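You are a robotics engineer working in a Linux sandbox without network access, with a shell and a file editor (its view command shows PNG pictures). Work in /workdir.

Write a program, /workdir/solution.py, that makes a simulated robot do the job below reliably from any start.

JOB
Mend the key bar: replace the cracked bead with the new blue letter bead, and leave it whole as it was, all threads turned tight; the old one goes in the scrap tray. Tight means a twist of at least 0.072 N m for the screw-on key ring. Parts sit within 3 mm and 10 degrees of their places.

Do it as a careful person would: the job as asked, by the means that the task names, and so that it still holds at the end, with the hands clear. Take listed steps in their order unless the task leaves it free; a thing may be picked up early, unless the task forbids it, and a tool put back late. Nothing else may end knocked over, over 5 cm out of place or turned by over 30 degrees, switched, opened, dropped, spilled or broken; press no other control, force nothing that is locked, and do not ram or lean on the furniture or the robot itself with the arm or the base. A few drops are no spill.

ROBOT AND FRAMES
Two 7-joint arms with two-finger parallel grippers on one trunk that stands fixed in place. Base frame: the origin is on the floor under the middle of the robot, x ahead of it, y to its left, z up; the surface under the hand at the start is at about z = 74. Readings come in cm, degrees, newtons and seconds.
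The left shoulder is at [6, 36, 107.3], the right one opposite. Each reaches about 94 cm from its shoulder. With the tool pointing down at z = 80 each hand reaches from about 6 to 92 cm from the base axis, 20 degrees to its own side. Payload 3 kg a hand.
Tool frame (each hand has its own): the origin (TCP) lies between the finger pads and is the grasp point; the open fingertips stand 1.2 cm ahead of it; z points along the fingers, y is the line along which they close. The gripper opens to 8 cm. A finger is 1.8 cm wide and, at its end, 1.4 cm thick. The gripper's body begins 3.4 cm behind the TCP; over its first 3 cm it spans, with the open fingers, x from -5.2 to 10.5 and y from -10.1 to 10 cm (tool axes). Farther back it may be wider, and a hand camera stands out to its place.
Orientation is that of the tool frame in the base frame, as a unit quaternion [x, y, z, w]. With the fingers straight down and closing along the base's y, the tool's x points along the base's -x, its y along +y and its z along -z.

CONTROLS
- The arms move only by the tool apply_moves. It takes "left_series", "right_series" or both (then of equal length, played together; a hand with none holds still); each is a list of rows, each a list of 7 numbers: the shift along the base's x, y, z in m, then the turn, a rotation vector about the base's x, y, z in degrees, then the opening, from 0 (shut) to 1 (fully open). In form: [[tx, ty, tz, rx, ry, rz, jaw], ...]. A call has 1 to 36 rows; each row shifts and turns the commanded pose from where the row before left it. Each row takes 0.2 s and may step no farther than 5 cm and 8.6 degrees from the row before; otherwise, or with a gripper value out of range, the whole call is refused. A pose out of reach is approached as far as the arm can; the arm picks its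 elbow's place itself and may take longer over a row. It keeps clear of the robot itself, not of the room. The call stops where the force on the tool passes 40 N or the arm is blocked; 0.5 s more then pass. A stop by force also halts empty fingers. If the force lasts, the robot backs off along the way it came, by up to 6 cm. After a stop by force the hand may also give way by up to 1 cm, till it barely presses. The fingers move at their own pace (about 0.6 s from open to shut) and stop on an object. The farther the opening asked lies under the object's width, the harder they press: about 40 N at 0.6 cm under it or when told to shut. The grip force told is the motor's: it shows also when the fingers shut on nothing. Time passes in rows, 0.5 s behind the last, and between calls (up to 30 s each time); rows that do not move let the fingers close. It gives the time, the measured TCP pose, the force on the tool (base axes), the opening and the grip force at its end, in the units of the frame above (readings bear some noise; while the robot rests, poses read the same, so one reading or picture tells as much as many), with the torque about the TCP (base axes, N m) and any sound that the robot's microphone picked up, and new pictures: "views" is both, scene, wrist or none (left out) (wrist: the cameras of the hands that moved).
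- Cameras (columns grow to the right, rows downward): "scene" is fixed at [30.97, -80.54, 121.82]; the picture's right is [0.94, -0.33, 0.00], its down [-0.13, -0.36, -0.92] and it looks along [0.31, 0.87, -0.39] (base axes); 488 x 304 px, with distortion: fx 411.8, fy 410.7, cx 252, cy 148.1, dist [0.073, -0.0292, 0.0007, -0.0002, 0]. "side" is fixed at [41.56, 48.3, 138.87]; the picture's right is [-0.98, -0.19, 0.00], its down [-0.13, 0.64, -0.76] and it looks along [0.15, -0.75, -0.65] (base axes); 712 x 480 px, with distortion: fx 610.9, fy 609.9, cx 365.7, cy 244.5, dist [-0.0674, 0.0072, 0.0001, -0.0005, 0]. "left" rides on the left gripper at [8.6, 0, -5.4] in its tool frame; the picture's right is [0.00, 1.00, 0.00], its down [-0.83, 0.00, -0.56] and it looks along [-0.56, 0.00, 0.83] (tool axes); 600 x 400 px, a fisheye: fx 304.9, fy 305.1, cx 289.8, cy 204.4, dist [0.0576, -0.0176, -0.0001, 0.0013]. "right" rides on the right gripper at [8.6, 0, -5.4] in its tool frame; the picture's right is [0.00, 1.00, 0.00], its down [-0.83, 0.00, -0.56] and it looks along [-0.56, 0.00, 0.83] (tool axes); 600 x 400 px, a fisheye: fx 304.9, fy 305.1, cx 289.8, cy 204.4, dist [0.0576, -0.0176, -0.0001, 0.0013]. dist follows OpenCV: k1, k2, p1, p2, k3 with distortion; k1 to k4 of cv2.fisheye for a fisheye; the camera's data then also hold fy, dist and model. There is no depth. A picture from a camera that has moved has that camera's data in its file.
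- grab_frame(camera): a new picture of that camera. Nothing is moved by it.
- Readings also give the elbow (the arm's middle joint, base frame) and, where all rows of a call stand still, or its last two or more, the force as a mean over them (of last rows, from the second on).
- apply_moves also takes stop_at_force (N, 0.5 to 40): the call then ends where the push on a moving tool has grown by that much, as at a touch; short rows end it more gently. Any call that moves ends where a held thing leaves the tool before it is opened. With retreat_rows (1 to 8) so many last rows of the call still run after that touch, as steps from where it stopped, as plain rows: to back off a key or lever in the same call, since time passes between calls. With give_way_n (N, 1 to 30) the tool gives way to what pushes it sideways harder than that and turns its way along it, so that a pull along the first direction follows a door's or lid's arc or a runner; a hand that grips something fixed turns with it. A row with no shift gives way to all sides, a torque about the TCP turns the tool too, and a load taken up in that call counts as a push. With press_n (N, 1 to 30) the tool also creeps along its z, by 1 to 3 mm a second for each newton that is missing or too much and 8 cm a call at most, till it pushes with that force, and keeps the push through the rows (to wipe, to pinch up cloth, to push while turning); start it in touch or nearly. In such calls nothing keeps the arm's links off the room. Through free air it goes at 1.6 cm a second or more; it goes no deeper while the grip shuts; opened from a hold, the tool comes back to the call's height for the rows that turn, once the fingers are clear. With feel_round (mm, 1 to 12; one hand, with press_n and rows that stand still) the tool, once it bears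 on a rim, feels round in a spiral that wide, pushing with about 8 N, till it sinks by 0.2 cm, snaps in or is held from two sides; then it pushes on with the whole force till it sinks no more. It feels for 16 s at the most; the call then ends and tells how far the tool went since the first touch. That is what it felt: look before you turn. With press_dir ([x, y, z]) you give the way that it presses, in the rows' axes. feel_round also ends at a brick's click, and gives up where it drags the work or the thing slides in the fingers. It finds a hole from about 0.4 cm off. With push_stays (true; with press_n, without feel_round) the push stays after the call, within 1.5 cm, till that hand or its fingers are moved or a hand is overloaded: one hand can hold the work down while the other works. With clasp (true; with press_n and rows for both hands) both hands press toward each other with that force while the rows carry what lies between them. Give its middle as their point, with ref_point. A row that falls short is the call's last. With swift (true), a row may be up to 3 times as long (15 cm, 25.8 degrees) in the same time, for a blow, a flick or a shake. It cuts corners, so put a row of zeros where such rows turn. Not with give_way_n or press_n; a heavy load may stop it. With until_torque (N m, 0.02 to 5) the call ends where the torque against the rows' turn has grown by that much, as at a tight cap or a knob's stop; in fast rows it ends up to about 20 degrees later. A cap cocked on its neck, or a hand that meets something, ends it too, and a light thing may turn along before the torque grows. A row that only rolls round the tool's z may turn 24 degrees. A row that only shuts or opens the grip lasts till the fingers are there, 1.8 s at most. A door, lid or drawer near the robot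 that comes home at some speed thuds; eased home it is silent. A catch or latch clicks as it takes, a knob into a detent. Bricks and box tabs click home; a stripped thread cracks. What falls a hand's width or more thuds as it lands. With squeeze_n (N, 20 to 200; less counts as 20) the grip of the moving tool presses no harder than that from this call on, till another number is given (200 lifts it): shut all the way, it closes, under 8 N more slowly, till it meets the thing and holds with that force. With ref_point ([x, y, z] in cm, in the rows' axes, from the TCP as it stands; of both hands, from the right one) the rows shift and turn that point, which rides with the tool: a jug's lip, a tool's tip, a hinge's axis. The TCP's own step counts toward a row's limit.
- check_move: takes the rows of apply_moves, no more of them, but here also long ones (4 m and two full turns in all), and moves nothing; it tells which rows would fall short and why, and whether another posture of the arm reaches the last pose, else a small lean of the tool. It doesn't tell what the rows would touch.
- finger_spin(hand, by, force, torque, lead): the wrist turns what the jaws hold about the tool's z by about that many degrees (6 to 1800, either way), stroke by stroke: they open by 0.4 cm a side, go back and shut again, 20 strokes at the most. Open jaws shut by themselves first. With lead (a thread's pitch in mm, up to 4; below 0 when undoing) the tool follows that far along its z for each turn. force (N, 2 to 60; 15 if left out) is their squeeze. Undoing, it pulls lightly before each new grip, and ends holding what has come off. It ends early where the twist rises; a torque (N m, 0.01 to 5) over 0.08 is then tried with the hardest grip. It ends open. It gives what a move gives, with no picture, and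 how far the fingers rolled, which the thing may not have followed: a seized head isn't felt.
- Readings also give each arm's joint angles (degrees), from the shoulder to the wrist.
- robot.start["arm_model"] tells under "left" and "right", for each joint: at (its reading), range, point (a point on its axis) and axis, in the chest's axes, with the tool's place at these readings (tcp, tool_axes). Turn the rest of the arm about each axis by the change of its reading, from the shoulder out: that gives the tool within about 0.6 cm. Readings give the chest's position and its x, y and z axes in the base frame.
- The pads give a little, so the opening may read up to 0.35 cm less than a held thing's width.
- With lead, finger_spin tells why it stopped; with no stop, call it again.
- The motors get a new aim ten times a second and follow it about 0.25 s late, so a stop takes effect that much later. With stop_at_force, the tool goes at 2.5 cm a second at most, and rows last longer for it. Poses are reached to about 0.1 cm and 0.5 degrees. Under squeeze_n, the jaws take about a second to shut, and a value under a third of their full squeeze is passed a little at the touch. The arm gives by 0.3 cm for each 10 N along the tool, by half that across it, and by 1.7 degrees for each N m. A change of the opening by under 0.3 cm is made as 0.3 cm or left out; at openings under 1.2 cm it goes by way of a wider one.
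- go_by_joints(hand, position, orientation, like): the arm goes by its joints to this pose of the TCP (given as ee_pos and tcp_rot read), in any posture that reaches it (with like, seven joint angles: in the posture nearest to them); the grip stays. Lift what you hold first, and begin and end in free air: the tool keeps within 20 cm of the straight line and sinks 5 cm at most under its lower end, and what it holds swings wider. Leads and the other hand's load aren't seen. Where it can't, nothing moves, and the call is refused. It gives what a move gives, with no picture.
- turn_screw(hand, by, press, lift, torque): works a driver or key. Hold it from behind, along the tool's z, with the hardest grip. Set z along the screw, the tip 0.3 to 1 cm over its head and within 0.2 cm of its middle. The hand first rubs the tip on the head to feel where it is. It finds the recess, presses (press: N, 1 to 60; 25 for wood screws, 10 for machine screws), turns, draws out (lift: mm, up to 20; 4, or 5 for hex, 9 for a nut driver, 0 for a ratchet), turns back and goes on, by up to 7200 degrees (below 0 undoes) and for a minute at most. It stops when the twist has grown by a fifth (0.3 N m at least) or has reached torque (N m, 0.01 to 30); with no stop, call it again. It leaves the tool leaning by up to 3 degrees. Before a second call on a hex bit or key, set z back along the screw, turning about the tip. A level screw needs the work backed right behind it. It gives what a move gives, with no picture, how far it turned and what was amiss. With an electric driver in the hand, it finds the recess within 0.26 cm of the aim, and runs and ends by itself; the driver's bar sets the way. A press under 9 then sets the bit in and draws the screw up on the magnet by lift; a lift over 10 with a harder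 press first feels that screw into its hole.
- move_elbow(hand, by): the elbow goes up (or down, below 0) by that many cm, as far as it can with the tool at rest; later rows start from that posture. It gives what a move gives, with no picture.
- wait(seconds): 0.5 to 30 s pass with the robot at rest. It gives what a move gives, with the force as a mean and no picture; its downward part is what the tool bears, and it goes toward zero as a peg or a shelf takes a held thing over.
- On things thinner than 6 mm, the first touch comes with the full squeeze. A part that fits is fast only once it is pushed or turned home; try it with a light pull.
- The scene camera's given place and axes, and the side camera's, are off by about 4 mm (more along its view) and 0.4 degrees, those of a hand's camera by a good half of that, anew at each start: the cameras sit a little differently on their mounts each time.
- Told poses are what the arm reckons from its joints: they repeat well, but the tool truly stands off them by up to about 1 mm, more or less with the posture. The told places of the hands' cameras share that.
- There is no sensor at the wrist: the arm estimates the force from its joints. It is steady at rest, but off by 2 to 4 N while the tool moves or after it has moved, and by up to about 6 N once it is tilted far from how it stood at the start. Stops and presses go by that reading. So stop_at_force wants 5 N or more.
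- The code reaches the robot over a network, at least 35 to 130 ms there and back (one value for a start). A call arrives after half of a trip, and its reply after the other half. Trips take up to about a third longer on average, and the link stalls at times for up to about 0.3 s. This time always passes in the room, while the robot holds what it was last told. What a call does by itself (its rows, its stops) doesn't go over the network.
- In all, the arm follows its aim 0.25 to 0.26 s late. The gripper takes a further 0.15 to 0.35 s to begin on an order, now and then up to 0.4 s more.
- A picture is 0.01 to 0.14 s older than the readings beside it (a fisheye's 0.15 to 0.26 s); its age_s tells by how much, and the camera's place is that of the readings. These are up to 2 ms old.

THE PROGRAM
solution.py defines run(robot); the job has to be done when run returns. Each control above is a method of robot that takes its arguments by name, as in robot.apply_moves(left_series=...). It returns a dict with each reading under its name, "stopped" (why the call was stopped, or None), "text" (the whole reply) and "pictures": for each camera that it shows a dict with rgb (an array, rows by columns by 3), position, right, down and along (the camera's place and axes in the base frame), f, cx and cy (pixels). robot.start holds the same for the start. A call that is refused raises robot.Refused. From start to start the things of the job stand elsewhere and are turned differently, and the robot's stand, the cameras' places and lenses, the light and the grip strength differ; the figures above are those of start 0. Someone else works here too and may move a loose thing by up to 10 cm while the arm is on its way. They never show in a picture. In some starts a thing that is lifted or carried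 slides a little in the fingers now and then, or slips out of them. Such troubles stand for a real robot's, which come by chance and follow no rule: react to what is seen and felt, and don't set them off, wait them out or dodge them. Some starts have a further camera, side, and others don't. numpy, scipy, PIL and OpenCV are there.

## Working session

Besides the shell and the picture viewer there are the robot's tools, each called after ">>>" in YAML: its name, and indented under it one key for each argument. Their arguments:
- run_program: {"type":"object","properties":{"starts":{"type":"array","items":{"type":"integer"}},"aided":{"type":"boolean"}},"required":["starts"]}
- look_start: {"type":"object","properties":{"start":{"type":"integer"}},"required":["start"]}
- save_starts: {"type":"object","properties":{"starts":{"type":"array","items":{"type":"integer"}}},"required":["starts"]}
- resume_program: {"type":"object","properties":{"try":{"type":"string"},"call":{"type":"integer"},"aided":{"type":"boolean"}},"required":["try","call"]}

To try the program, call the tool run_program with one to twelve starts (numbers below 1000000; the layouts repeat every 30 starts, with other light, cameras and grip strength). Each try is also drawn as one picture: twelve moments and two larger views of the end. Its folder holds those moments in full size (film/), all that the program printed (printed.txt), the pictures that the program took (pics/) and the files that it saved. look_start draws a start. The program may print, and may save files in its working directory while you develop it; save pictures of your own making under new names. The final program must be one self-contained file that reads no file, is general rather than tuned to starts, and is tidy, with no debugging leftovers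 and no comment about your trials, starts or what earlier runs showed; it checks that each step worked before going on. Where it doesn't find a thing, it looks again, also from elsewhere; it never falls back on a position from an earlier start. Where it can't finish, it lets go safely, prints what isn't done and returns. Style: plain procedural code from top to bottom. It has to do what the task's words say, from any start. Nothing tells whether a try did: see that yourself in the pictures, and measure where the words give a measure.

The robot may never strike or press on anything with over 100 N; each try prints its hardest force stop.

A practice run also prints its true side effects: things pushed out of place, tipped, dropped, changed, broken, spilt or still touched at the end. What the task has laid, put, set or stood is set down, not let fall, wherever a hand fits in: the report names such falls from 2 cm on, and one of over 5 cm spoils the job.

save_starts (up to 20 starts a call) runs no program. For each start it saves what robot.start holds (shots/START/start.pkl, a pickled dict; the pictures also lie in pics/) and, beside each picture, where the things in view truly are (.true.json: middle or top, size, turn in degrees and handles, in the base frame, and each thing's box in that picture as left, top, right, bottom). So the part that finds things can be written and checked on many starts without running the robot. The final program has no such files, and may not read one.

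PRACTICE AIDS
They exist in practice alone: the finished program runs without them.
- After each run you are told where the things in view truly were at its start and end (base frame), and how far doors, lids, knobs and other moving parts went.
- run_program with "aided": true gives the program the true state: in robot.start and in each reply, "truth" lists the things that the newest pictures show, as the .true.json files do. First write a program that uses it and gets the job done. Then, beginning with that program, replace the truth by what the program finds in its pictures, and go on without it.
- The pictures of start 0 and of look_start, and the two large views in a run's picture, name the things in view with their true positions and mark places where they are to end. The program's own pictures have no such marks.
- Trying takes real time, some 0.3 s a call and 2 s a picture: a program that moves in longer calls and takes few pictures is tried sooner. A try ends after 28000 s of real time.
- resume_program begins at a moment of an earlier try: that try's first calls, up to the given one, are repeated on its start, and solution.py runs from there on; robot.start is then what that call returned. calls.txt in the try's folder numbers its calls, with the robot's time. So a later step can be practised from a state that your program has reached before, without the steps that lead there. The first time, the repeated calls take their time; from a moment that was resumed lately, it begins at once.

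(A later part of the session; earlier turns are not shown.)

View /workdir/v/end.png

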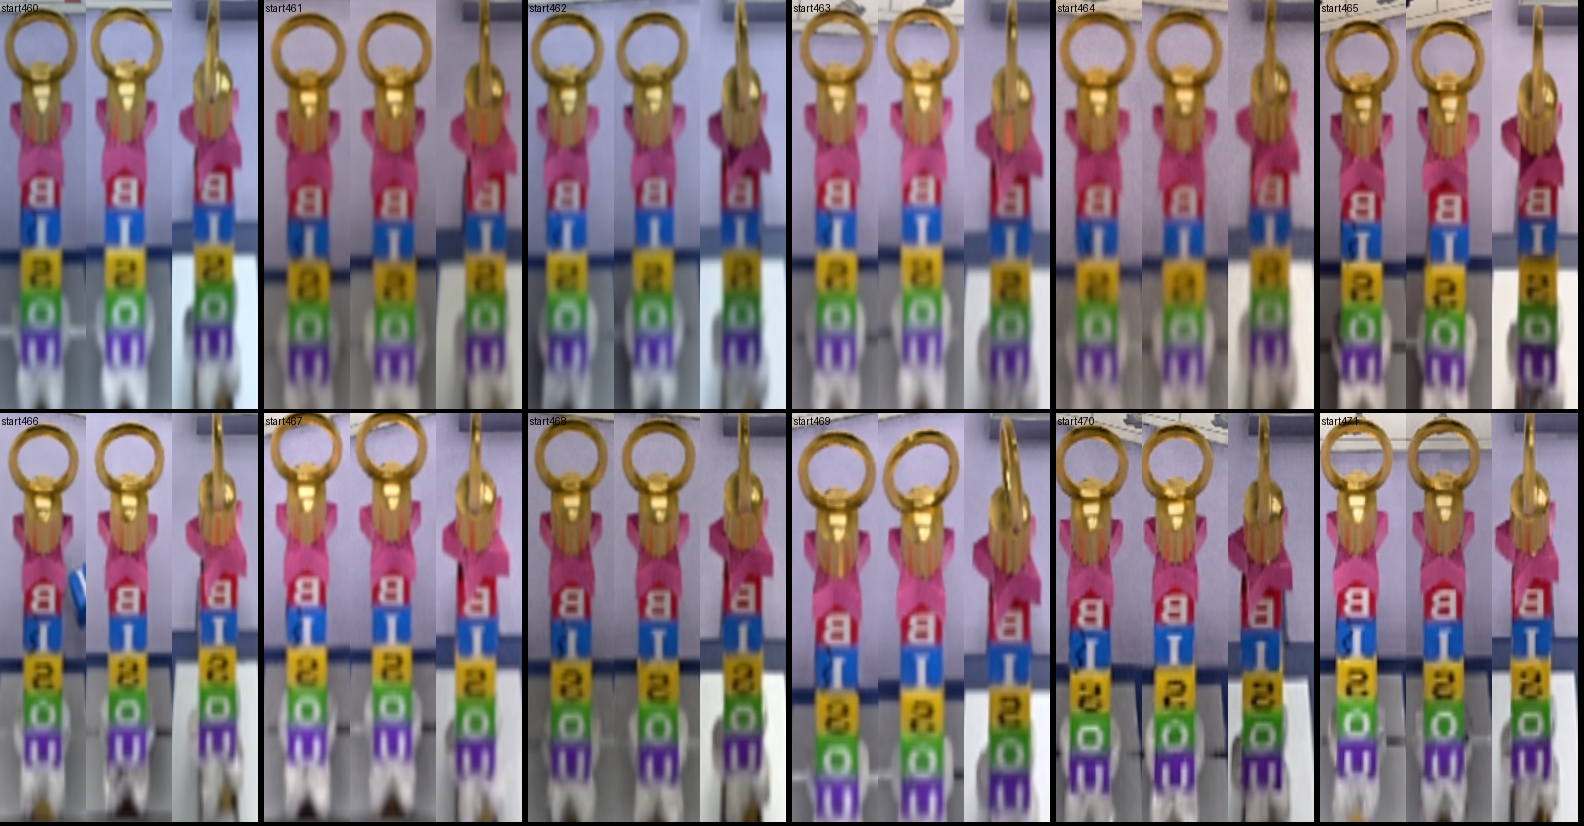

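```bash
cd /workdir; cat dev/a_head.py; ls runs/074_start469; cat runs/074_start469/printed.txt; tail -90 runs/074_start469/calls.txt | cut -c1-200
```

```text
"""Mend the key bar: swap its cracked bead for the new blue one.

Lengths are in cm, angles in degrees, all in the base frame. A part's pose is
(x, y, height of its underside, yaw). A hand's pose is (x, y, z, yaw, lean):
at yaw 0 its camera is on the robot's side, and a positive lean tips the
fingers toward the camera's side, which lifts the camera.
"""
import itertools
import math
import re
import time

import cv2
import numpy as np
from scipy.ndimage import maximum_filter1d
from scipy.optimize import least_squares
from scipy.spatial.transform import Rotation

TABLE = 74.0
BOARD = TABLE + 0.9
TRAY_FLOOR = TABLE + 0.4
TRAY_RIM = TABLE + 2.2
TRAY_HALF = np.array([5.0, 4.0])
STAND = [((5.5, 1.15), TABLE + 0.6), ((3.5, 3.0), TABLE + 1.2), ((2.0, 2.0), TABLE + 2.7)]
ROD_TOP = TABLE + 12.7
THREAD_START = TABLE + 12.35
SEAT = {'cracked': TABLE + 8.3, 'new': TABLE + 8.3, 'red': TABLE + 9.7, 'star': TABLE + 11.1, 'ring': TABLE + 12.0}
LOW = TABLE + 6.2
OVER_ROD = ROD_TOP + 2.9
OVER_RING = ROD_TOP + 6.0
HIGH = TABLE + 36.0
SURVEY = [(50, -26), (66, -26), (66, 0), (50, 0)]
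REST = {'left': (42, 36), 'right': (42, -36)}

# For each part: hue, spread of hue and least saturation with the table taken as grey, the turn that
# leaves it looking the same, its width in the jaws, the TCP's height over its underside and the opening for it.
NAME = {'ring': 'key ring', 'star': 'star bead', 'red': 'red bead', 'cracked': 'cracked bead', 'new': 'new bead'}
CUBES = ('cracked', 'new', 'red')
FALLEN = {'ring': 'toppled', 'star': 'on edge'}
COLOUR = {'ring': (42, 17, 0.3), 'toppled': (42, 17, 0.3), 'star': (341, 22, 0.28), 'on edge': (341, 22, 0.28),
          'star over red': (335, 20, 0.32), 'red': (357, 20, 0.42), 'cracked': (208, 20, 0.43), 'new': (208, 20, 0.43)}
PERIOD = {'ring': 180, 'toppled': 360, 'star': 72, 'on edge': 180, **dict.fromkeys(CUBES, 90)}
WIDTH = {'ring': 1.41, 'star': 2.26, **dict.fromkeys(CUBES, 1.35)}
GRIP_HEIGHT = {'ring': 1.62, 'toppled': 1.31, 'star': 1.36, 'on edge': 1.9, **dict.fromkeys(CUBES, 1.45)}
OPEN = {'ring': 3.7, 'toppled': 4.2, 'star': 3.7, 'on edge': 3.9, **dict.fromkeys(CUBES, 3.0)}
STAR_OFF_CENTRE = 0.12
HOOP_MIDDLE = 2.57
PITCH = 0.07
TIGHT = 0.11
TIGHTENING_TURN = 26
SOCKET_PLAY = 4
SEARCH = [(0, 0), (0.14, 0), (-0.14, 0), (0, 0.13), (0, -0.13), (0.28, 0), (-0.28, 0)]

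# How far askew a part may be taken where it is hard to get at.
SKEWS = {'ring': (15, 30, 60, 90), 'toppled': (25, 50), 'star': (12, 24), 'on edge': (30, 60, 90),
         **dict.fromkeys(CUBES, (10, 20, 30))}

# Ways to stand up what lies on its side: the lean to take it, the lean to put it down, its place along the pads.
TIPPING = {'toppled': [(48, -38, -0.6)], **dict.fromkeys((*CUBES, 'on edge'), [(-20, 44, 0.0), (40, -24, -0.4)])}

# Middle of a finger pad as the hand camera sees it with the jaws wide open, in the tool frame.
PAD = np.array([0.333, 4.382, 0.155])

# The level from which a colour channel is blown out, and the table's colour over that of the fingers' grey links.
BLOWN_OUT = 250
TABLE_OVER_LINK = np.array([1.49, 1.4, 1.56])
UP = np.array([0.0, 0.0, 1.0])
SHORT = 'out of reach'

state = {}


def circle(count, radius, first=0.0):
    angles = np.radians(first + np.arange(count) * 360 / count)
    return radius * np.stack([np.cos(angles), np.sin(angles)], axis=1)


def prism(outline, low, high):
    return np.array([[x, y, z] for x, y in outline for z in (low, high)])


def block(xs, ys, zs):
    return np.stack(np.meshgrid(xs, ys, zs), axis=-1).reshape(-1, 3)


# Points whose hull is each part's shape ('toppled' is the ring on its side, 'on edge' the star on two tips),
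# and the directions to compare outlines in.
CUBE = np.vstack([block((-1, 1), (-1, 1), (-1, 1)) * (0.57 + 0.13 * axis) for axis in np.eye(3)]) + 0.7 * UP
HOOP = np.array([[(1.17 + a) * c, b, HOOP_MIDDLE + (1.17 + a) * s] for c, s in circle(28, 1) for a, b in circle(8, 0.19)])
RING = np.vstack([prism(circle(20, 0.71), 0, 1.38), HOOP])
SHAPE = {'ring': RING,
         'toppled': Rotation.from_euler('zy', [90, 99], degrees=True).apply(RING - HOOP_MIDDLE * UP) + 0.51 * UP,
         'star': prism(circle(5, 1.29, -90), 0.17, 0.65),
         'on edge': prism(circle(5, 1.29), -0.24, 0.24)[:, ::-1] + 1.05 * UP,
         **dict.fromkeys(CUBES, CUBE)}
COMPASS = circle(24, 1)

# Points on the hand behind its fingers, in the tool frame: body, box, camera and neck; and points round the wrist joint.
BODY = np.vstack([block(np.linspace(-2.3, 2.3, 5), np.linspace(-10.1, 10.1, 21), [-3.4, -4.7]),
                  block([-3.3, 3.3], np.linspace(-10.1, 10.1, 21), [-5.8, -7.3, -8.8, -10.3]),
                  block([-5.3, -4.0], [-1.5, 0, 1.5], [-4.4, -6.0, -7.5, -9.0]),
                  [(x, y, z) for x, z in ((9.6, -4.5), (11, -6.7), (7.5, -6), (6, -7), (4.5, -8), (9.5, -9))
                   for y in (-1.5, 0, 1.5)],
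                  prism(circle(20, 4.8), -11.5, -14), prism(circle(20, 5.6), -16.5, -19),
                  prism(circle(20, 5.6), -22, -25)])
WRIST = np.vstack([prism(circle(12, 6.5), 0, -2.5), prism(circle(8, 4.0), -5.0, -6.0)])


def heading(yaw):
    return np.array([math.cos(math.radians(yaw)), math.sin(math.radians(yaw))])


def yaw_of(way):
    return math.degrees(math.atan2(way[1], way[0]))


def nearest(yaw, period, wanted):
    return yaw + period * round((wanted - yaw) / period)


def apart(a, b):
    return float(np.linalg.norm(np.asarray(a)[:2] - np.asarray(b)[:2]))


def beyond(places, middle, yaw, half):
    """How far these places lie outside a rectangle; below 0 inside it."""
    return (np.abs((places[..., :2] - middle[:2]) @ np.array([heading(yaw), heading(yaw + 90)]).T) - half).max(axis=-1)


calls.txt
film
film.png
pics
printed.txt
solution.py
The key bar is mended.
333 439.3 s apply_moves
334 440.1 s apply_moves
335 442.3 s apply_moves
336 443.5 s apply_moves
337 451.0 s finger_spin
338 452.3 s apply_moves
339 453.1 s apply_moves
340 455.3 s apply_moves
341 456.7 s apply_moves
342 465.1 s finger_spin
343 466.4 s apply_moves
344 467.2 s apply_moves
345 469.4 s apply_moves
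346 470.6 s apply_moves
347 478.7 s finger_spin
348 480.1 s apply_moves
349 480.9 s apply_moves
350 483.0 s apply_moves
351 484.4 s apply_moves
352 492.9 s finger_spin
353 494.2 s apply_moves
354 495.0 s apply_moves
355 497.1 s apply_moves
356 498.6 s apply_moves
357 506.7 s finger_spin
358 508.0 s apply_moves
359 508.8 s apply_moves
360 511.0 s apply_moves
361 512.2 s apply_moves
362 520.3 s finger_spin
363 521.6 s apply_moves
364 522.4 s apply_moves
365 524.6 s apply_moves
366 526.0 s apply_moves
367 534.1 s finger_spin
368 535.3 s apply_moves
369 536.1 s apply_moves
370 538.3 s apply_moves
371 539.5 s apply_moves
372 547.6 s finger_spin
373 548.8 s apply_moves
374 549.6 s apply_moves
375 551.8 s apply_moves
376 553.0 s apply_moves
377 561.1 s finger_spin
378 562.5 s apply_moves
379 563.2 s apply_moves
380 565.5 s apply_moves
381 566.6 s apply_moves
382 574.8 s finger_spin
383 576.1 s apply_moves
384 576.9 s apply_moves
385 579.1 s apply_moves
386 580.3 s apply_moves
387 588.4 s finger_spin
388 589.7 s apply_moves
389 590.5 s apply_moves
390 592.7 s apply_moves
391 593.9 s apply_moves
392 609.1 s finger_spin
393 610.4 s apply_moves
394 622.1 s finger_spin
395 623.5 s apply_moves
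396 626.9 s apply_moves
397 627.7 s apply_moves
398 628.5 s apply_moves
399 628.8 s grab_frame
400 630.4 s apply_moves
401 630.7 s grab_frame
402 631.0 s check_move
403 631.1 s check_move
404 631.2 s check_move
405 633.4 s apply_moves
406 637.5 s apply_moves
407 638.9 s apply_moves
408 640.6 s apply_moves
409 642.0 s apply_moves
410 643.2 s apply_moves
411 644.6 s apply_moves
412 645.8 s apply_moves
413 646.9 s apply_moves
414 650.5 s apply_moves
415 651.4 s apply_moves
416 652.1 s apply_moves
417 652.5 s grab_frame
418 653.9 s apply_moves
419 654.3 s grab_frame
420 655.3 s apply_moves
421 656.7 s apply_moves
422 659.7 s apply_moves
```

```bash
cd /workdir; ls dev; for f in dev/ringstat*.py; do echo "== $f"; cat $f; done | head -150; ls runs | sed 's/_.*//' | uniq -c | tail -30
```

```text
a_head.py
b_move.py
c_see.py
cam.py
cams.py
clip.pkl
clip.py
clip2.py
clip3.py
d_plan.py
e1.py
e2.py
e3.py
e4.py
e5.py
e6.py
e7.py
e8.py
e_parts.py
endsheet.py
expo.py
expo2.py
expo3.py
f_job.py
handstat.npy
handv.py
lastpics.py
letters.pkl
lib0.py
lib1.py
off.py
reds.pkl
ringstat.py
ringstat2.py
ringstat3.py
ringstat4.py
sub.py
t1.pkl
t1.py
t10.py
t11.py
t12.py
t13.py
t14.py
t15.py
t16.py
t2.py
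t3.py
t4.py
t5.py
t6.py
t7.py
t8.py
t9.py
tp.py
tray.pkl
traydata.py
v1_dev.py
view.py
vis.py
wb.py
wb2.py
wb3.py
wb4.py
wb5.py
wrap.py
x_a.py
x_edge.py
x_expo.py
x_far.py
x_hand.py
x_reach.py
x_replay.py
x_rest.py
x_sq.py
x_top.py
x_torque.py
x_tq.py
x_twist.py
== dev/ringstat.py
import glob,re,sys,numpy as np
def w(a): return (a-90+90)%180-90
rows=[]
for d in sorted(glob.glob('runs/0*_start*')):
    if int(d[5:8])<int(sys.argv[1]): continue
    try: L=open(d+'/log.txt').read().split('\n')
    except: continue
    ent=None; spins=[]; end=None; on=''; home=None; turned=None
    for l in L:
        l=re.sub(' +',' ',l)
        y=re.search(r'HELD \[.*?\] yaw(-?[\d.]+)',l); b=re.search(r'BAR z[\d.]+ yaw(-?[\d.]+)',l)
        if home is None and ' fit ring ' in l: home=float(l.split('[')[1].split(']')[0].split()[3])
        if ' aim ring' in l and y: ent=float(y[1]); spins=[]
        if ' turned on' in l: on+=' on'+l.split('turned on')[1].split()[0]
        elif ' turned ' in l and y and b: turned=float(y[1])-float(b[1])
        if ' spin ' in l:
            spins.append((float(l.split('[')[1].split()[3]), 'twist' in l[:140], float(y[1]) if y else np.nan, (re.search(r'rolled: ([\d.]+)',l) or [0,0])[1], float(b[1]) if b else np.nan))
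        if ' right [' in l:
            m=re.search(r"'screw-', (-?[\d.]+)",l); end=float(m[1]) if m else None
    if ent is None or end is None or not spins: continue
    k=[i for i,s in enumerate(spins) if s[1]]
    if not k: continue
    k=k[0]
    print(d[5:].ljust(13),f'home{home:4.0f} ent{w(ent):4.0f} n{k} before{w(spins[k-1][2]-90):4.0f} |',' '.join(f'h{s[0]:.0f} r{s[3]} y{w(s[2]):.0f} b{s[4]+90:.0f};' for s in spins[k:]),on,f'END{w(end):4.0f}  end-ent{w(end)-w(ent):4.0f}')
== dev/ringstat2.py
import glob,re,sys,numpy as np
def w(a): return (a-90+90)%180-90
R=[]
for d in sorted(glob.glob('runs/0*_start*')):
    if int(d[5:8])<int(sys.argv[1]): continue
    try: L=open(d+'/log.txt').read().split('\n')
    except: continue
    ent=None; spins=[]; end=None; grip=None; e=t=None; lastfit=None
    for l in L:
        l=re.sub(' +',' ',l)
        y=re.search(r'HELD \[(.*?)\] yaw(-?[\d.]+) tilt(\d+)',l); b=re.search(r'BAR z[\d.]+ yaw(-?[\d.]+)',l)
        if ' gripped ring' in l and grip is None: grip=float(l.split()[5])
        if ' fit ring' in l and 'ERR' in l and not spins: lastfit=l.split('ERR')[1]
        if ' aim ring' in l and y: ent=float(y[2]); spins=[]; aimz=float(y[1].split()[2]); ff=lastfit
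        if ' entry ' in l and y and b: e=(float(l.split()[3]), float(l.split('[')[1].split(']')[0].split(',')[2]), float(y[1].split()[2]), float(y[2]), float(b[1]))
        if ' turned ' in l and 'on' not in l.split()[3] and y and b: t=(float(l.split()[3]), float(y[1].split()[2]), float(y[2]), float(b[1]))
        if ' spin ' in l: spins.append(1)
        if ' right [' in l:
            m=re.search(r"'screw-', (-?[\d.]+)",l); end=float(m[1]) if m else None
            m=re.search(r"'bead b', (-?[\d.]+)",l); bar=float(m[1])+90 if m else 0
    if ent is None or end is None or not spins or not e or not t: continue
    R.append((w(end)-bar-w(ent), f'{d[5:]:13s} grip{grip:5.1f} ent{w(ent):3.0f} aimz{aimz:5.2f} entry{e[0]:5.2f} F{e[1]:4.1f} foot{e[0]+1.62+e[2]:5.2f} y{w(e[3]):3.0f} b{e[4]+90:3.0f} | turned{t[0]:5.2f} foot{t[0]+1.62+t[1]:5.2f} y{w(t[2]):3.0f} b{t[3]+90:3.0f} end-bar{w(end)-bar:4.0f}'))
R.sort()
for r in R[:12]+R[len(R)//2-3:len(R)//2+3]+R[-8:]: print(f'{r[0]:4.0f}',r[1])
== dev/ringstat3.py
import glob,re,sys,numpy as np
def w(a): return (a-90+90)%180-90
R=[]
for d in sorted(glob.glob('runs/0*_start*')):
    try: L=open(d+'/log.txt').read().split('\n')
    except: continue
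    e=t=None; tw=None; n=0
    for l in L:
        l=re.sub(' +',' ',l)
        y=re.search(r'HELD \[(.*?)\] yaw(-?[\d.]+) tilt(\d+)',l); b=re.search(r'BAR z[\d.]+ yaw(-?[\d.]+)',l)
        if ' entry ' in l and y and 'STAR' in l: e=(float(y[2]), float(b[1]) if b else np.nan, l.split()[3]); tw=None; n=0
        if ' spin ' in l and y and e:
            n+=1
            if 'twist' in l[:140]: tw=(float(y[2]), float(b[1]) if b else np.nan, n)
    if e and tw: R.append((w(e[0])-(e[1]+90), w(tw[0])-(tw[1]+90), d[5:], e, tw[2]))
R.sort()
import collections
for r in R:
    if not (22<=r[0]<=28 and abs(r[1])<8): print(r)
print(collections.Counter((int(r[0]) if r[0]==r[0] else -1) for r in R))
== dev/ringstat4.py
import glob,re,sys,numpy as np
def w(a): return (a-90+90)%180-90
R=[]
for d in sorted(glob.glob('runs/0*_start*')):
    if int(d[5:8])<41: continue
    try: L=open(d+'/log.txt').read().split('\n')
    except: continue
    ent=None; spins=[]; grip=None
    for l in L:
        l=re.sub(' +',' ',l)
        y=re.search(r'HELD \[.*?\] yaw(-?[\d.]+)',l); b=re.search(r'BAR z[\d.]+ yaw(-?[\d.]+)',l)
        if ' gripped ring' in l and grip is None: grip=float(l.split()[5])
        if ' entry ' in l and y and 'STAR' in l: ent=w(float(y[1]))-(float(b[1])+90 if b else 2); spins=[]
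        if ' spin ' in l:
            spins.append(('twist' in l[:140], float(y[1]) if y else np.nan, float((re.search(r'rolled: ([\d.]+)',l) or [0,0])[1]), float(b[1])+90 if b else np.nan))
    k=[i for i,s in enumerate(spins) if s[0]]
    if ent is None or not k or grip is None: continue
    k=k[0]; R.append((grip, ent, w(spins[k-1][1]-90), spins[k][2], w(spins[k][1]), w(spins[-1][1]), w(spins[-1][1])-ent, d[5:]))
R.sort()
for g0,g1 in ((20,24),(24,28),(28,32),(32,36),(36,38),(38,46)):
    S=[r for r in R if g0<=r[0]<g1]
    print(g0,g1,'final-ent:',sorted(int(r[6]) for r in S))
print([ (r[0],int(r[2]),int(r[3]),int(r[4]),int(r[5])) for r in R if r[0]>35])
print([ (r[0],int(r[2]),int(r[3]),int(r[4]),int(r[5])) for r in R if r[0]<25])
      1 042
      1 043
     12 044
     12 045
      1 046
      1 047
     12 048
      1 049
      1 050
      1 051
      1 052
     12 053
     12 054
     12 058
      1 059
      1 060
      1 061
     12 062
      1 063
      1 064
      1 065
     12 066
     12 067
     12 068
     12 069
     12 070
      3 071
      1 072
     12 073
     12 074
```

```bash
cd /workdir; cat dev/b_move.py; cat dev/wrap.py; cat build.sh; cat dig.py
```

```text
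# ---------------------------------------------------------------- the arm and the room

def reading(name):
    return state['readings'][state['hand'] + '_' + name]


def tcp():
    return np.array(reading('ee_pos'), float)


def aim():
    return state['aim'][state['hand']].copy()


def attitude(yaw, lean):
    return Rotation.from_euler('ZY', [yaw, lean + 180], degrees=True)


def shoulder():
    return state['shoulder'][state['hand']]


def bearing(xy):
    return yaw_of(np.asarray(xy)[:2] - shoulder()[:2])


def easy_yaw():
    return 90 if state['hand'] == 'right' else -90


def middle_yaw(xy):
    """The yaw in the middle of the hand's range over this place."""
    return bearing(xy) + easy_yaw() / 2


def wrist(pose):
    axis = attitude(*pose[3:]).apply(UP)
    neck = np.asarray(pose[:3]) - 20.7 * axis
    inward = np.cross(np.cross(axis, shoulder() - neck), axis)
    return neck + 8.8 * inward / np.linalg.norm(inward)


def within_reach(pose):
    """Whether the arm's lengths and its last joint allow this pose."""
    low, high = state['roll_range'][state['hand']]
    return (low + 12 < (bearing(pose) - pose[3]) * np.sign(easy_yaw()) < high - 12
            and np.linalg.norm(wrist(pose) - shoulder()) < 71.8)


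def finger_points(pose, gap):
    across = gap / 2 + np.linspace(0.2, 1.4, 4)
    return pose[:3] + attitude(*pose[3:]).apply(block(np.linspace(-0.9, 0.9, 5), [*across, *-across], [1.2, 0, -1.7]))


def body_points(pose):
    return np.vstack([pose[:3] + attitude(*pose[3:]).apply(BODY), wrist(pose) + WRIST])


def before_card(xy):
    foot, behind = state['card']
    return (foot - np.asarray(xy)[..., :2]) @ behind


def tall_things(places, margin):
    """The height of the rod, its beads and the sloping card over these places, all grown by the margin."""
    off = np.linalg.norm(places[..., :2] - state['rod'], axis=-1) - margin
    bar = np.where(off < 0.5, ROD_TOP + margin, np.where(off < 1.2, state['stack top'] + margin, TABLE))
    return np.maximum(bar, TABLE + np.minimum((margin + 0.3 - before_card(places)) * 2.7, 27))


def lowest(pose):
    """The least height at which the hand, placed and turned like this, passes safely over everything."""
    points = np.vstack([finger_points(pose, 2.0), body_points(pose)])
    return pose[2] + np.max(np.maximum(tall_things(points, 1.6), LOW - 1.2) - points[:, 2])


# ---------------------------------------------------------------- moving

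def take_aim_from_readings():
    """Notes the measured pose as the commanded one, as the robot does after a stop."""
    turn = Rotation.from_quat(reading('tcp_rot'))
    yaw, lean, _ = (turn * attitude(0, 0).inv()).as_euler('ZYX', degrees=True)
    state['aim'][state['hand']] = np.array([*tcp(), nearest(yaw, 360, middle_yaw(tcp())), lean])
    state['turn'][state['hand']] = turn


def rows_along(way, step, turn_step):
    """Rows from the commanded pose straight through each pose of the way, with shifts in whole tenths of a mm."""
    rows, start, before = [], aim(), state['turn'][state['hand']]
    for goal in way:
        change, askew = goal - start, (before * attitude(*start[3:]).inv()).as_rotvec()
        only_rolls = np.abs([*change[:3], start[4], goal[4], *askew]).max() < 0.005
        turn = (np.linalg.norm(change[3:]) + math.degrees(np.linalg.norm(askew))) / max(turn_step, 22.5 * only_rolls)
        count = max(1, math.ceil(max(np.linalg.norm(change[:3]) / step, turn) - 1e-6))
        shares = np.arange(count + 1) / count
        shifts = np.diff(np.round(start[:3] - aim()[:3] + np.outer(shares, change[:3]), 2), axis=0) / 100
        for share, shift in zip(shares[1:], shifts):
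            after = Rotation.from_rotvec(askew * (1 - share)) * attitude(*(start + share * change)[3:])
            roll = (after * before.inv()).as_rotvec(degrees=True)
            rows.append([*shift.round(4).tolist(), *roll.tolist(), min(state['gap'][state['hand']] / 8, 1)])
            before = after
        start = goal
    return rows


def follow(way, step=3.0, guard=None):
    """Moves the hand through these poses. Gives the reason for a stop, or None."""
    hand, rows = state['hand'], rows_along(way, step, 8.0)
    options = {'stop_at_force': guard} if guard else {}
    for first in range(0, len(rows), 36):
        reply = state['robot'].apply_moves(**{hand + '_series': rows[first:first + 36]}, **options)
        state['readings'].update(reply)
        stop = reply['stopped'] or (SHORT if SHORT in reply['text'] else None)
        if stop:
            if 'as far along' in stop:
                state['aim'][hand][2] = tcp()[2]
            else:
                take_aim_from_readings()
            if 'left the tool' in stop:
                state['readings'].update(state['robot'].wait(seconds=0.6))
            return stop
    state['aim'][hand], state['turn'][hand] = way[-1], attitude(*way[-1][3:])
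    return None


def go(xy=None, z=None, yaw=None, lean=None, gap=None, step=3.0):
    """A straight move through free air, taken up again if it is interrupted. What is left out stays."""
    goal = aim()
    for index, value in ((slice(0, 2), xy), (2, z), (3, yaw), (4, lean)):
        if value is not None:
            goal[index] = value
    if gap is not None:
        state['gap'][state['hand']] = float(gap)
    if all(follow([goal], step) not in (None, SHORT) for _ in range(3)):
        raise RuntimeError('the arm is blocked')


def lower(z, step=0.5):
    """Goes down by feel; tells whether the hand got there. A stop without a lasting push is passed over."""
    for _ in range(3):
        stop = follow([aim() + np.eye(5)[2] * (z - aim()[2])], step, guard=7)
        if not stop or 'left the tool' in stop:
            return not stop
        touched = tcp()[2]
        if touched < z + 0.08:
            return True
        follow([aim() - np.eye(5)[2] * min(0.4, touched - z)], 0.07, guard=7)
        if tcp()[2] > touched - 0.12:
            return False
    return False


def rise():
    if aim()[2] < OVER_RING - 0.05:
        go(z=OVER_RING)


def drawn_in(xy):
    return shoulder()[:2] + min(apart(xy, shoulder()), 72) * heading(bearing(xy))


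def rest():
    """Takes the hand up and to its own side; by its joints if it falls short or the arm has wound itself up."""
    hand, robot = state['hand'], state['robot']
    rise()
    if aim()[2] < HIGH - 8:
        go(xy=drawn_in(aim()) - 4 * heading(bearing(aim())), z=HIGH - 8, lean=0)
    go(xy=REST[hand], z=HIGH, yaw=0, lean=0, step=4.0)
    note('rest', tcp(), reading('joint angles'))  #DEV
    posture = robot.start[hand + '_joint angles']
    if apart(tcp(), REST[hand]) > 2 or np.abs(np.subtract(reading('joint angles'), posture)).max() > 50:
        reply = robot.go_by_joints(hand=hand, position=[*REST[hand], HIGH], orientation=[0, 1, 0, 0], like=posture)
        state['readings'].update(reply)
        take_aim_from_readings()
        note('=== BY JOINTS', tcp(), reading('joint angles'))  #DEV


def travel(xy, z, yaw, lean=0.0):
    """Goes across at height z, and higher where something tall is in the way. Stops where a held part is lost.

    At the edge of its reach the hand does its turning upright and farther in; failing that, it sets out afresh.
    Tells whether it arrived."""
    held, stop = state['held'], None
    for attempt in range(3):
        if stop == SHORT and attempt == 2:
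            rest()
            go(xy=drawn_in(xy), z=HIGH - 8)
        corners = np.array([[*aim()[:2], z, *aim()[3:]], [*xy, z, yaw, lean]])
        if stop == SHORT or not all(within_reach(pose) for pose in np.linspace(*corners, 12)):
            corners = np.array([corners[0], *[[*drawn_in(pose), z, pose[3], 0] for pose in corners], corners[1]])
        way = np.vstack([np.linspace(a, b, 2 + int(max(apart(a, b) / 2.2, np.linalg.norm((b - a)[3:]) / 7.9)))
                         for a, b in zip(corners, corners[1:])])
        way[:, 2] = maximum_filter1d([max(z, lowest(pose)) for pose in way], 3)
        stop = follow(way)
        if not stop or held and not carries(held):
            break
    return not stop


def settle(xy):
    """Brings the measured TCP onto xy, ending with a downward step like the descent that follows."""
    for _ in range(3):
        error = np.asarray(xy) - tcp()[:2]
        if np.linalg.norm(error) < 0.04:
            return
        z = aim()[2]
        go(xy=aim()[:2] + error, z=z + 0.15)
        go(z=z)


def holds(kind):
    """Whether the jaws stand at this part's proper width."""
    return abs(reading('finger_gap') - WIDTH[kind]) < 0.2


def let_lie(kind):
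    """Notes that the part has left the hand here."""
    state['held'], state['loose'][kind] = None, np.array([*tcp()[:2], TABLE, aim()[3]])


def carries(kind):
    """Whether the part is still in the jaws, in any way."""
    if state['held'] == kind and reading('finger_gap') < 0.15:
        note('LOST', kind, tcp(), held=kind)  #DEV
        let_lie(kind)
    return state['held'] == kind


def arm_agrees(pose):
    """Whether the robot itself says that it can come down to this pose."""
    rows = rows_along([pose + (0, 0, 6, 0, 0), pose], 10.0, 30.0)
    reply = state['robot'].check_move(**{state['hand'] + '_series': rows})
    short = re.search(r'fall short: row ([\d, ]+)', reply['text'])
    return not short or int(short[1].split(',')[-1]) < len(rows) - 1


def other_hand():
    return 'left' if state['hand'] == 'right' else 'right'


def use(hand):
    """Sends the working hand away and goes on with the other."""
    if hand != state['hand']:
        rest()
        state['hand'] = hand
        if hand not in state['lens']:
            survey()




# ---- dev logging
np.set_printoptions(precision=2, suppress=True, linewidth=250)
LOG = open('log.txt', 'w'); DEV = {'n': 0, 'truth': [], 'clock': 0, 'pic': 0}
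TN = {'ring': 'screw-on key ring', 'toppled': 'screw-on key ring', 'star': 'star bead', 'on edge': 'star bead', 'red': 'letter bead', 'new': 'letter bead', 'cracked': 'cracked bead'}
def _tr(name, near):
    c = [t for t in DEV['truth'] if t['name'] == name and 'centre' in t]
    return min(c, key=lambda t: np.linalg.norm(np.array(t['centre']) - near)) if c else None
def note(*a, part=None, pose=None, held=None, rod=None, everything=None):
    o = ' '.join(str(x) for x in a).replace('array', '').replace('np.float64', '')
    if part:
        t = _tr(TN[part], pose[:3] + (0, 0, .7))
        if t: o += f"  ERR {pose - (*t['centre'][:2], t['foot_top_z'][0], nearest(t['yaw'] + 180 * (part == 'star'), PERIOD[part], pose[3]))} tilt{t['tilt']}"
    if rod:
        t = _tr('bead bar', np.zeros(3))
        if t: o += f"  ERR {state['rod'] - t['centre'][:2]} yaw{t['yaw']} tilt{t['tilt']}"
    if held and DEV.get('aided'):
        state['robot'].grab_frame(camera=state['hand'])
        t = _tr(TN[held], tcp() - (0, 0, .7)); b = _tr('bead bar', np.zeros(3))
        if t: o += f"  HELD {np.array([*t['centre'][:2], t['foot_top_z'][0]]) - tcp()} yaw{t['yaw']} tilt{t['tilt']}"
        st = _tr('star bead', tcp())
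        if st and held == 'ring' and apart(st['centre'], tcp()) < 3: o += f" STAR{st['yaw']} RED{_tr('letter bead', tcp())['yaw']}"
        if b and apart(b['centre'], tcp()) < 3: o += f" BAR z{b['foot_top_z'][0]} yaw{b['yaw']} tilt{b['tilt']}"
    print(f"{DEV['clock']:.0f} #{DEV['n']} {o}", file=LOG, flush=True)
class Wrap:
    def __init__(s, r): s.r = r; s.start = r.start; s.Refused = r.Refused; DEV['aided'] = 'truth' in r.start
    def __getattr__(s, name):
        def f(**k):
            try: r = getattr(s.r, name)(**k)
            except s.r.Refused as e:
                note('REFUSED', name, e, str(k)[:300]); raise
            DEV['n'] += 1; DEV['clock'] = r.get('clock', DEV['clock'])
            if name == 'grab_frame': DEV['truth'] = r.get('truth', [])
            h = [l for l in r['text'].split('\n') if 'heard' in l]
            if name == 'apply_moves' and (r['stopped'] or h): note('STOP', (r['stopped'] or '')[:70], h or '', r[state['hand'] + '_ee_pos'], r[state['hand'] + '_wrist_force'])
            if name == 'apply_moves' and SHORT in r['text']: note('SHORT', [l for l in r['text'].split('\n') if SHORT in l][0][50:200], r[state['hand'] + '_ee_pos'], aim())
            return r
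        return f
def restore(robot, rod, loose, home=None, hand='right'):
    import pickle
    old = pickle.load(open('/workdir/shots/0/start.pkl', 'rb')) if 'arm_model' not in robot.start else robot.start
    robot.start = {**{k: old[k] for k in ('arm_model',)}, **robot.start}
    begin(robot); state['hand'] = hand; state['undone'] = .35; state['others'] = []
    state['letter'] = pickle.load(open('/workdir/dev/letters.pkl', 'rb'))
    state['rod'] = np.array(rod, float); state['card'] = state['rod'] + (60, 0), heading(0)
    for h in ('left', 'right'): state['gap'][h] = state['readings'][h + '_finger_gap']
    if state['gap'][hand] < 3: go(gap=3.7)
    go(z=max(OVER_RING, aim()[2])); go(gap=8)
    state['views'] = survey(); state['card'] = find_card(state['views']); state['tray'] = find_tray(state['views'], state['rod'] + (0, 3), 32)
    state['loose'] = {k: np.array([*v, TABLE, 90.]) for k, v in loose.items()}
    state['home'] = home or dict(ring=90, star=94, red=93, cracked=93, new=93)
def yaws_now(tag):
    if not DEV['aided']: return
    r = state['robot'].grab_frame(camera=state['hand'])
    T = sorted([t for t in r['truth'] if 'centre' in t and apart(t['centre'], state['rod']) < 1.5], key=lambda t: t['foot_top_z'][0])
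    note(tag, [(t['name'][:2], int(t['yaw'])) for t in T], 'barz', T[0]['foot_top_z'][0] if T else None, reading('finger_gap'), reading('wrist_force'))
def let_fall(kind, xy, z, yaw, lean):
    travel(xy, max(z, LOW), yaw, lean); lower(z); go(gap=5); state['held'] = None
    state['loose'][kind] = np.array([*tcp()[:2], TABLE, 0]); rise(); go(lean=0); note('=== FELL', kind, held=kind)
def shot(tag):
    from PIL import Image
    Image.fromarray(state['robot'].grab_frame(camera='scene')['pictures']['scene']['rgb']).save(f'{tag}.png')
_run = run
def run(robot):
    try: (DEVRUN if 'DEVRUN' in globals() else _run)(Wrap(robot))
    except Exception:
        import traceback; note(traceback.format_exc()); print(traceback.format_exc()[-600:])
    if DEV['aided']:
        for c in ('right', 'scene'):
            r = robot.grab_frame(camera=c)
            note(c, [(t['name'][:6], t['yaw'], t['tilt'], t['foot_top_z'][0]) for t in r['truth'] if 'centre' in t and 'rod' in state and apart(t['centre'], state['rod']) < 1.5])
    note('END')
#!/bin/bash
cd /workdir
if [ "$1" = final ]; then cat dev/[a-f]_*.py | grep -v '#DEV$' > solution.py
else cat dev/[a-f]_*.py dev/wrap.py $2 > solution.py; fi
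python3 -m pyflakes solution.py 2>/dev/null; python3 -m py_compile solution.py; wc -l solution.py
import sys,re,glob,os,numpy as np
# digest of logs: N=14 python3 dig.py RUN [starts]
def nums(s): return np.array([float(x) for x in re.findall(r'-?\d+\.?\d*(?:e[-+]?\d+)?',s)])
ds=[f'runs/{sys.argv[1]}_start{s}' for s in sys.argv[2:]] or sorted(glob.glob(f'runs/{sys.argv[1]}_start*'),key=lambda d:int(d.split('start')[1]))
for d in ds:
    L=open(d+'/log.txt').read().split('\n'); out=[]; spins=0; ent=''
    for l in L:
        m=re.match(r'(\d+) #(\d+) (.*)',l)
        if not m: out.append(l[:150]) if l.strip() else 0; continue
        t,n,b=m.groups(); b=re.sub(r' +',' ',b); w=b.split()[0]; tag=f'[{t}s#{n}] '
        if w=='STOP':
            if ('changed by' not in b and 'left the tool' not in b) or 'heard' in b: out.append(tag+re.sub(r'stopped in row \d+ |\(\w+ hand\): ','',b)[:130])
        elif w in('LOST','REFUSED','Traceback','SHORT','nochoice','==='): out.append(tag+b[:130])
        elif w=='fit':
            mis=float(b.split(']')[1].split()[0])
            e=nums(b.split('ERR')[1].split('tilt')[0]) if 'ERR' in b else np.zeros(4)
            tilt=int(b.split('tilt')[1]) if 'ERR' in b else 0
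            k=b.split()[1]
            if k=='on': pass
            elif (k=='toppled')!=(tilt>45) and k in('ring','toppled'):
                if mis<3: out.append(tag+b[:120])
            elif mis>2.8 or abs(e[:2]).max()>.35 and k!='toppled' or abs(e[3])>7 and tilt<5 and k!='ring': out.append(tag+b[:120])
        elif w=='rod' and 'ERR' in b and abs(nums(b.split('ERR')[1])[:2]).max()>.19: out.append(tag+b[:100])
        elif w=='aim' and ' 0 0 ' not in b: out.append(tag+b[:110])
        elif w=='aim' and 'HELD' in b:
            h=nums(b.split('HELD')[1]); z=-1.62 if 'ring' in b else -1.45
            if abs(h[2]-z)>.17 or h[4]>2: out.append(tag+'SLID '+b[:12]+b.split('HELD')[1][:40])
        elif w=='choice':
            c=nums(b)
            if c[1]>2.5 or abs(c[7])>0 and 0: out.append(tag+b[:100])
        elif w=='gripped' and not(1.25<float(b.split()[2])<1.5 or 2.15<float(b.split()[2])<2.35): out.append(tag+b[:120])
        elif w=='setting' and abs(float(b.split()[2]))>.25: out.append(tag+b[:110])
        elif w=='seat' and abs(float(b.split()[1]))>.25: out.append(tag+b[:110])
        elif w=='off': ent+=f' off{float(b.split()[2]):.0f}'
        elif w=='pinch': ent+=f' p{b.split()[1][0]}{float(b.split()[2]):.0f}/{b.split()[4]}'
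        elif w=='spin':
            spins+=1
            if 'None' not in b[:60]: ent+=f' spin{spins}@{nums(b)[3]:.0f}'
        elif w=='right': ent+=' END '+' '.join(f"{a[:1]}{float(y):.0f}"+(f't{tl}' if tl not in('0','1') else '') for a,y,tl in re.findall(r"\('([\w\- ]+)', (-?[\d.]+), (\d+)",b))
        elif w=='END': ent+=f' {t}s'
    P=open(d+'/printed.txt').read().strip().split('\n')
    print(d[5:],ent,'|',' '.join(P[-2:])[:150]); [print('    ',o) for o in out[:int(os.environ.get('N',14))]]
```

```bash
cd /workdir; python3 dev/ringstat.py 58 | cut -c1-200; python3 dev/ringstat4.py | cut -c1-600
```

```text
058_start186  home  91 ent  28 n11 before   6 | h125 r94.0 y4 b-1; h113 r2.0 y-8 b-1;  END  -7  end-ent -35
058_start314  home  91 ent  26 n11 before   8 | h115 r101.0 y2 b-1; h100 r3.0 y-1 b-1;  END  -1  end-ent -27
058_start316  home  92 ent  28 n11 before   2 | h108 r101.0 y3 b-4; h99 r2.0 y-5 b-3;  END  -3  end-ent -31
058_start319  home  90 ent  26 n11 before  10 | h115 r101.0 y7 b-3; h104 r2.0 y-2 b-2;  END   2  end-ent -24
058_start322  home  94 ent  25 n11 before  -5 | h112 r119.0 y4 b-4; h102 r2.0 y-3 b-1;  END  -3  end-ent -28
058_start327  home  90 ent  24 n11 before  15 | h124 r95.0 y4 b-1; h104 r12.0 y1 b-2;  on6 END   3  end-ent -21
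058_start333  home  90 ent  27 n11 before   6 | h122 r95.0 y4 b-2; h103 r12.0 y0 b-1;  END   0  end-ent -27
058_start336  home  92 ent  29 n11 before   9 | h110 r102.0 y4 b-4; h102 r2.0 y-2 b-3;  END   2  end-ent -27
058_start342  home  91 ent  26 n11 before   1 | h108 r101.0 y3 b-4; h98 r2.0 y-5 b-2;  END  -1  end-ent -27
058_start344  home  93 ent  25 n11 before  -1 | h113 r112.0 y6 b-4; h103 r3.0 y-3 b-3;  END   1  end-ent -24
058_start345  home  90 ent  27 n11 before  14 | h124 r94.0 y8 b0; h105 r12.0 y1 b-2;  on5 END   3  end-ent -24
062_start306  home  89 ent  28 n11 before  11 | h115 r106.0 y9 b-4; h104 r2.0 y1 b-3;  END   2  end-ent -26
062_start311  home  89 ent  26 n11 before  17 | h122 r94.0 y1 b-1; h102 r12.0 y-3 b-3;  END   0  end-ent -26
062_start314  home  91 ent  27 n11 before  16 | h119 r102.0 y4 b-1; h102 r12.0 y0 b-1;  END   0  end-ent -27
062_start341  home  91 ent  26 n11 before   8 | h122 r94.0 y1 b0; h102 r12.0 y-2 b-1;  END   0  end-ent -26
062_start363  home  90 ent  13 n11 before -13 | h134 r94.0 y-30 b-3; h42 r9.0 y-30 b-4;  END -27  end-ent -40
062_start366  home  92 ent  19 n11 before -14 | h138 r94.0 y-29 b-2; h41 r9.0 y-30 b-4;  END -27  end-ent -46
062_start371  home  89 ent  26 n11 before  15 | h123 r94.0 y2 b-1; h101 r9.0 y-6 b-4;  END  -2  end-ent -28
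062_start374  home  91 ent  24 n11 before  -3 | h114 r115.0 y-2 b1; h99 r2.0 y-9 b-2;  END  -6  end-ent -30
062_start376  home  91 ent  25 n11 before   3 | h110 r101.0 y2 b-2; h101 r2.0 y-5 b-1;  END  -3  end-ent -28
062_start377  home  89 ent  27 n11 before   7 | h110 r94.0 y-10 b-3; h100 r8.0 y-13 b0;  END -13  end-ent -40
062_start393  home  91 ent  24 n11 before   2 | h115 r101.0 y4 b0; h100 r2.0 y-2 b-1;  END  -2  end-ent -26
062_start396  home  91 ent  30 n11 before  14 | h127 r94.0 y7 b-3; h115 r9.0 y-4 b-2;  END  -2  end-ent -32
069_start400  home  92 ent  28 n11 before   6 | h125 r94.0 y2 b-2; h100 r20.0 y-6 b-3;  END  -3  end-ent -31
069_start401  home  89 ent  26 n11 before   7 | h122 r94.0 y-1 b-2; h109 r9.0 y-9 b-1;  END  -8  end-ent -34
069_start402  home  90 ent  26 n11 before   6 | h124 r94.0 y5 b-3; h113 r2.0 y-4 b0;  END  -3  end-ent -29
069_start403  home  91 ent  27 n11 before   7 | h119 r94.0 y1 b-1; h105 r9.0 y-3 b-2;  END   0  end-ent -27
069_start404  home  88 ent  23 n11 before   0 | h116 r94.0 y-3 b0; h97 r12.0 y-7 b-1;  END  -7  end-ent -30
069_start405  home  89 ent  26 n11 before  15 | h122 r94.0 y2 b0; h103 r9.0 y-4 b-3;  END  -2  end-ent -28
069_start406  home  91 ent  27 n11 before   6 | h123 r94.0 y1 b-2; h101 r9.0 y-7 b-4;  END  -3  end-ent -30
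069_start407  home  90 ent  28 n11 before  17 | h115 r101.0 y7 b-2; h102 r9.0 y-1 b-2;  END   1  end-ent -27
069_start408  home  91 ent  28 n11 before  14 | h122 r94.0 y0 b-2; h101 r9.0 y-5 b-3;  END  -2  end-ent -30
069_start409  home  92 ent  28 n11 before  13 | h121 r101.0 y6 b-1; h104 r9.0 y0 b-2;  END   1  end-ent -27
069_start413  home  90 ent  28 n11 before  16 | h125 r95.0 y4 b-3; h115 r2.0 y2 b1;  on7 END   0  end-ent -28
069_start426  home  92 ent  26 n11 before   1 | h119 r112.0 y8 b-4; h109 r3.0 y1 b-1;  END   0  end-ent -26
20 24 final-ent: [-31, -29, -28, -27, -26, -26, -26, -26, -25, -25, -25, -24, -24, -24, -23, -21]
24 28 final-ent: [-33, -32, -30, -29, -27, -27, -27, -27, -27, -26, -26, -25, -25, -25, -24, -23, -22]
28 32 final-ent: [-34, -33, -32, -28, -28, -28, -27, -27, -27, -27, -27, -26, -26, -24]
32 36 final-ent: [-31, -30, -30, -28, -27, -26, -26, -26, -25, -24, -24, -24, -24, -23, -22]
36 38 final-ent: [-45, -31, -28, -28, -28, -27, -27, -26, -26, -26, -23]
38 46 final-ent: [-40, -39, -31, -30, -29, -29, -28, -28, -27, -27, -27, -27, -27, -27, -26, -26, -26, -25, -25, -25, -25, -25, -24, -23, -23, -22, -22, 3]
[(35.1, -1, 112, 6, -3), (35.1, 5, 101, 5, 0), (35.6, -3, 115, -2, -9), (35.7, 1, 101, 3, -5), (35.8, 2, 101, 3, -5), (35.9, 8, 105, 9, 2), (36.0, 2, 101, 11, 2), (36.1, 5, 101, 8, 0), (36.2, 19, 94, 1, -2), (36.5, -14, 94, -29, -30), (37.0, 11, 106, 9, 1), (37.2, 4, 94, 5, -5), (37.4, 3, 113, 7, -2), (37.7, 8, 94, 1, -2), (37.8, 3, 101, 2, -5), (37.9, 4, 101, 0, -2), (37.9, 8, 95, 2, -5), (38.1, 16, 94, 5, -1), (38.2, 7, 94, 1, -3), (38.3, 1, 112, 8, 1), (38.4, 1, 112, 5, -4), (38.4, 5, 94, 8, 4), (38.7, -13, 94, -30, -30), (39.1, 1, 101, 13, 4), (39.1, 14, 94, 7, -4), (39.8, 2, 94, 3, -5), (
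[(20.4, 19, 101, 7, 2), (20.8, 15, 95, 4, 1), (21.0, 6, 95, 4, 0), (21.2, 16, 94, 0, -3), (21.6, -13, 122, 0, -4), (21.8, 8, 101, 2, -1), (21.8, 16, 102, 4, 0), (22.1, 18, 101, 4, -2), (22.4, 8, 101, 3, -2), (22.5, 2, 101, 4, -2), (22.7, 13, 101, 6, 0), (23.0, 14, 94, 1, -2), (23.3, 14, 94, 8, 1), (23.4, 4, 101, 8, 1), (23.5, 14, 94, 0, -5), (23.7, 17, 112, 3, -4), (24.3, -1, 93, 1, -3), (24.6, 15, 95, 5, 1)]
```

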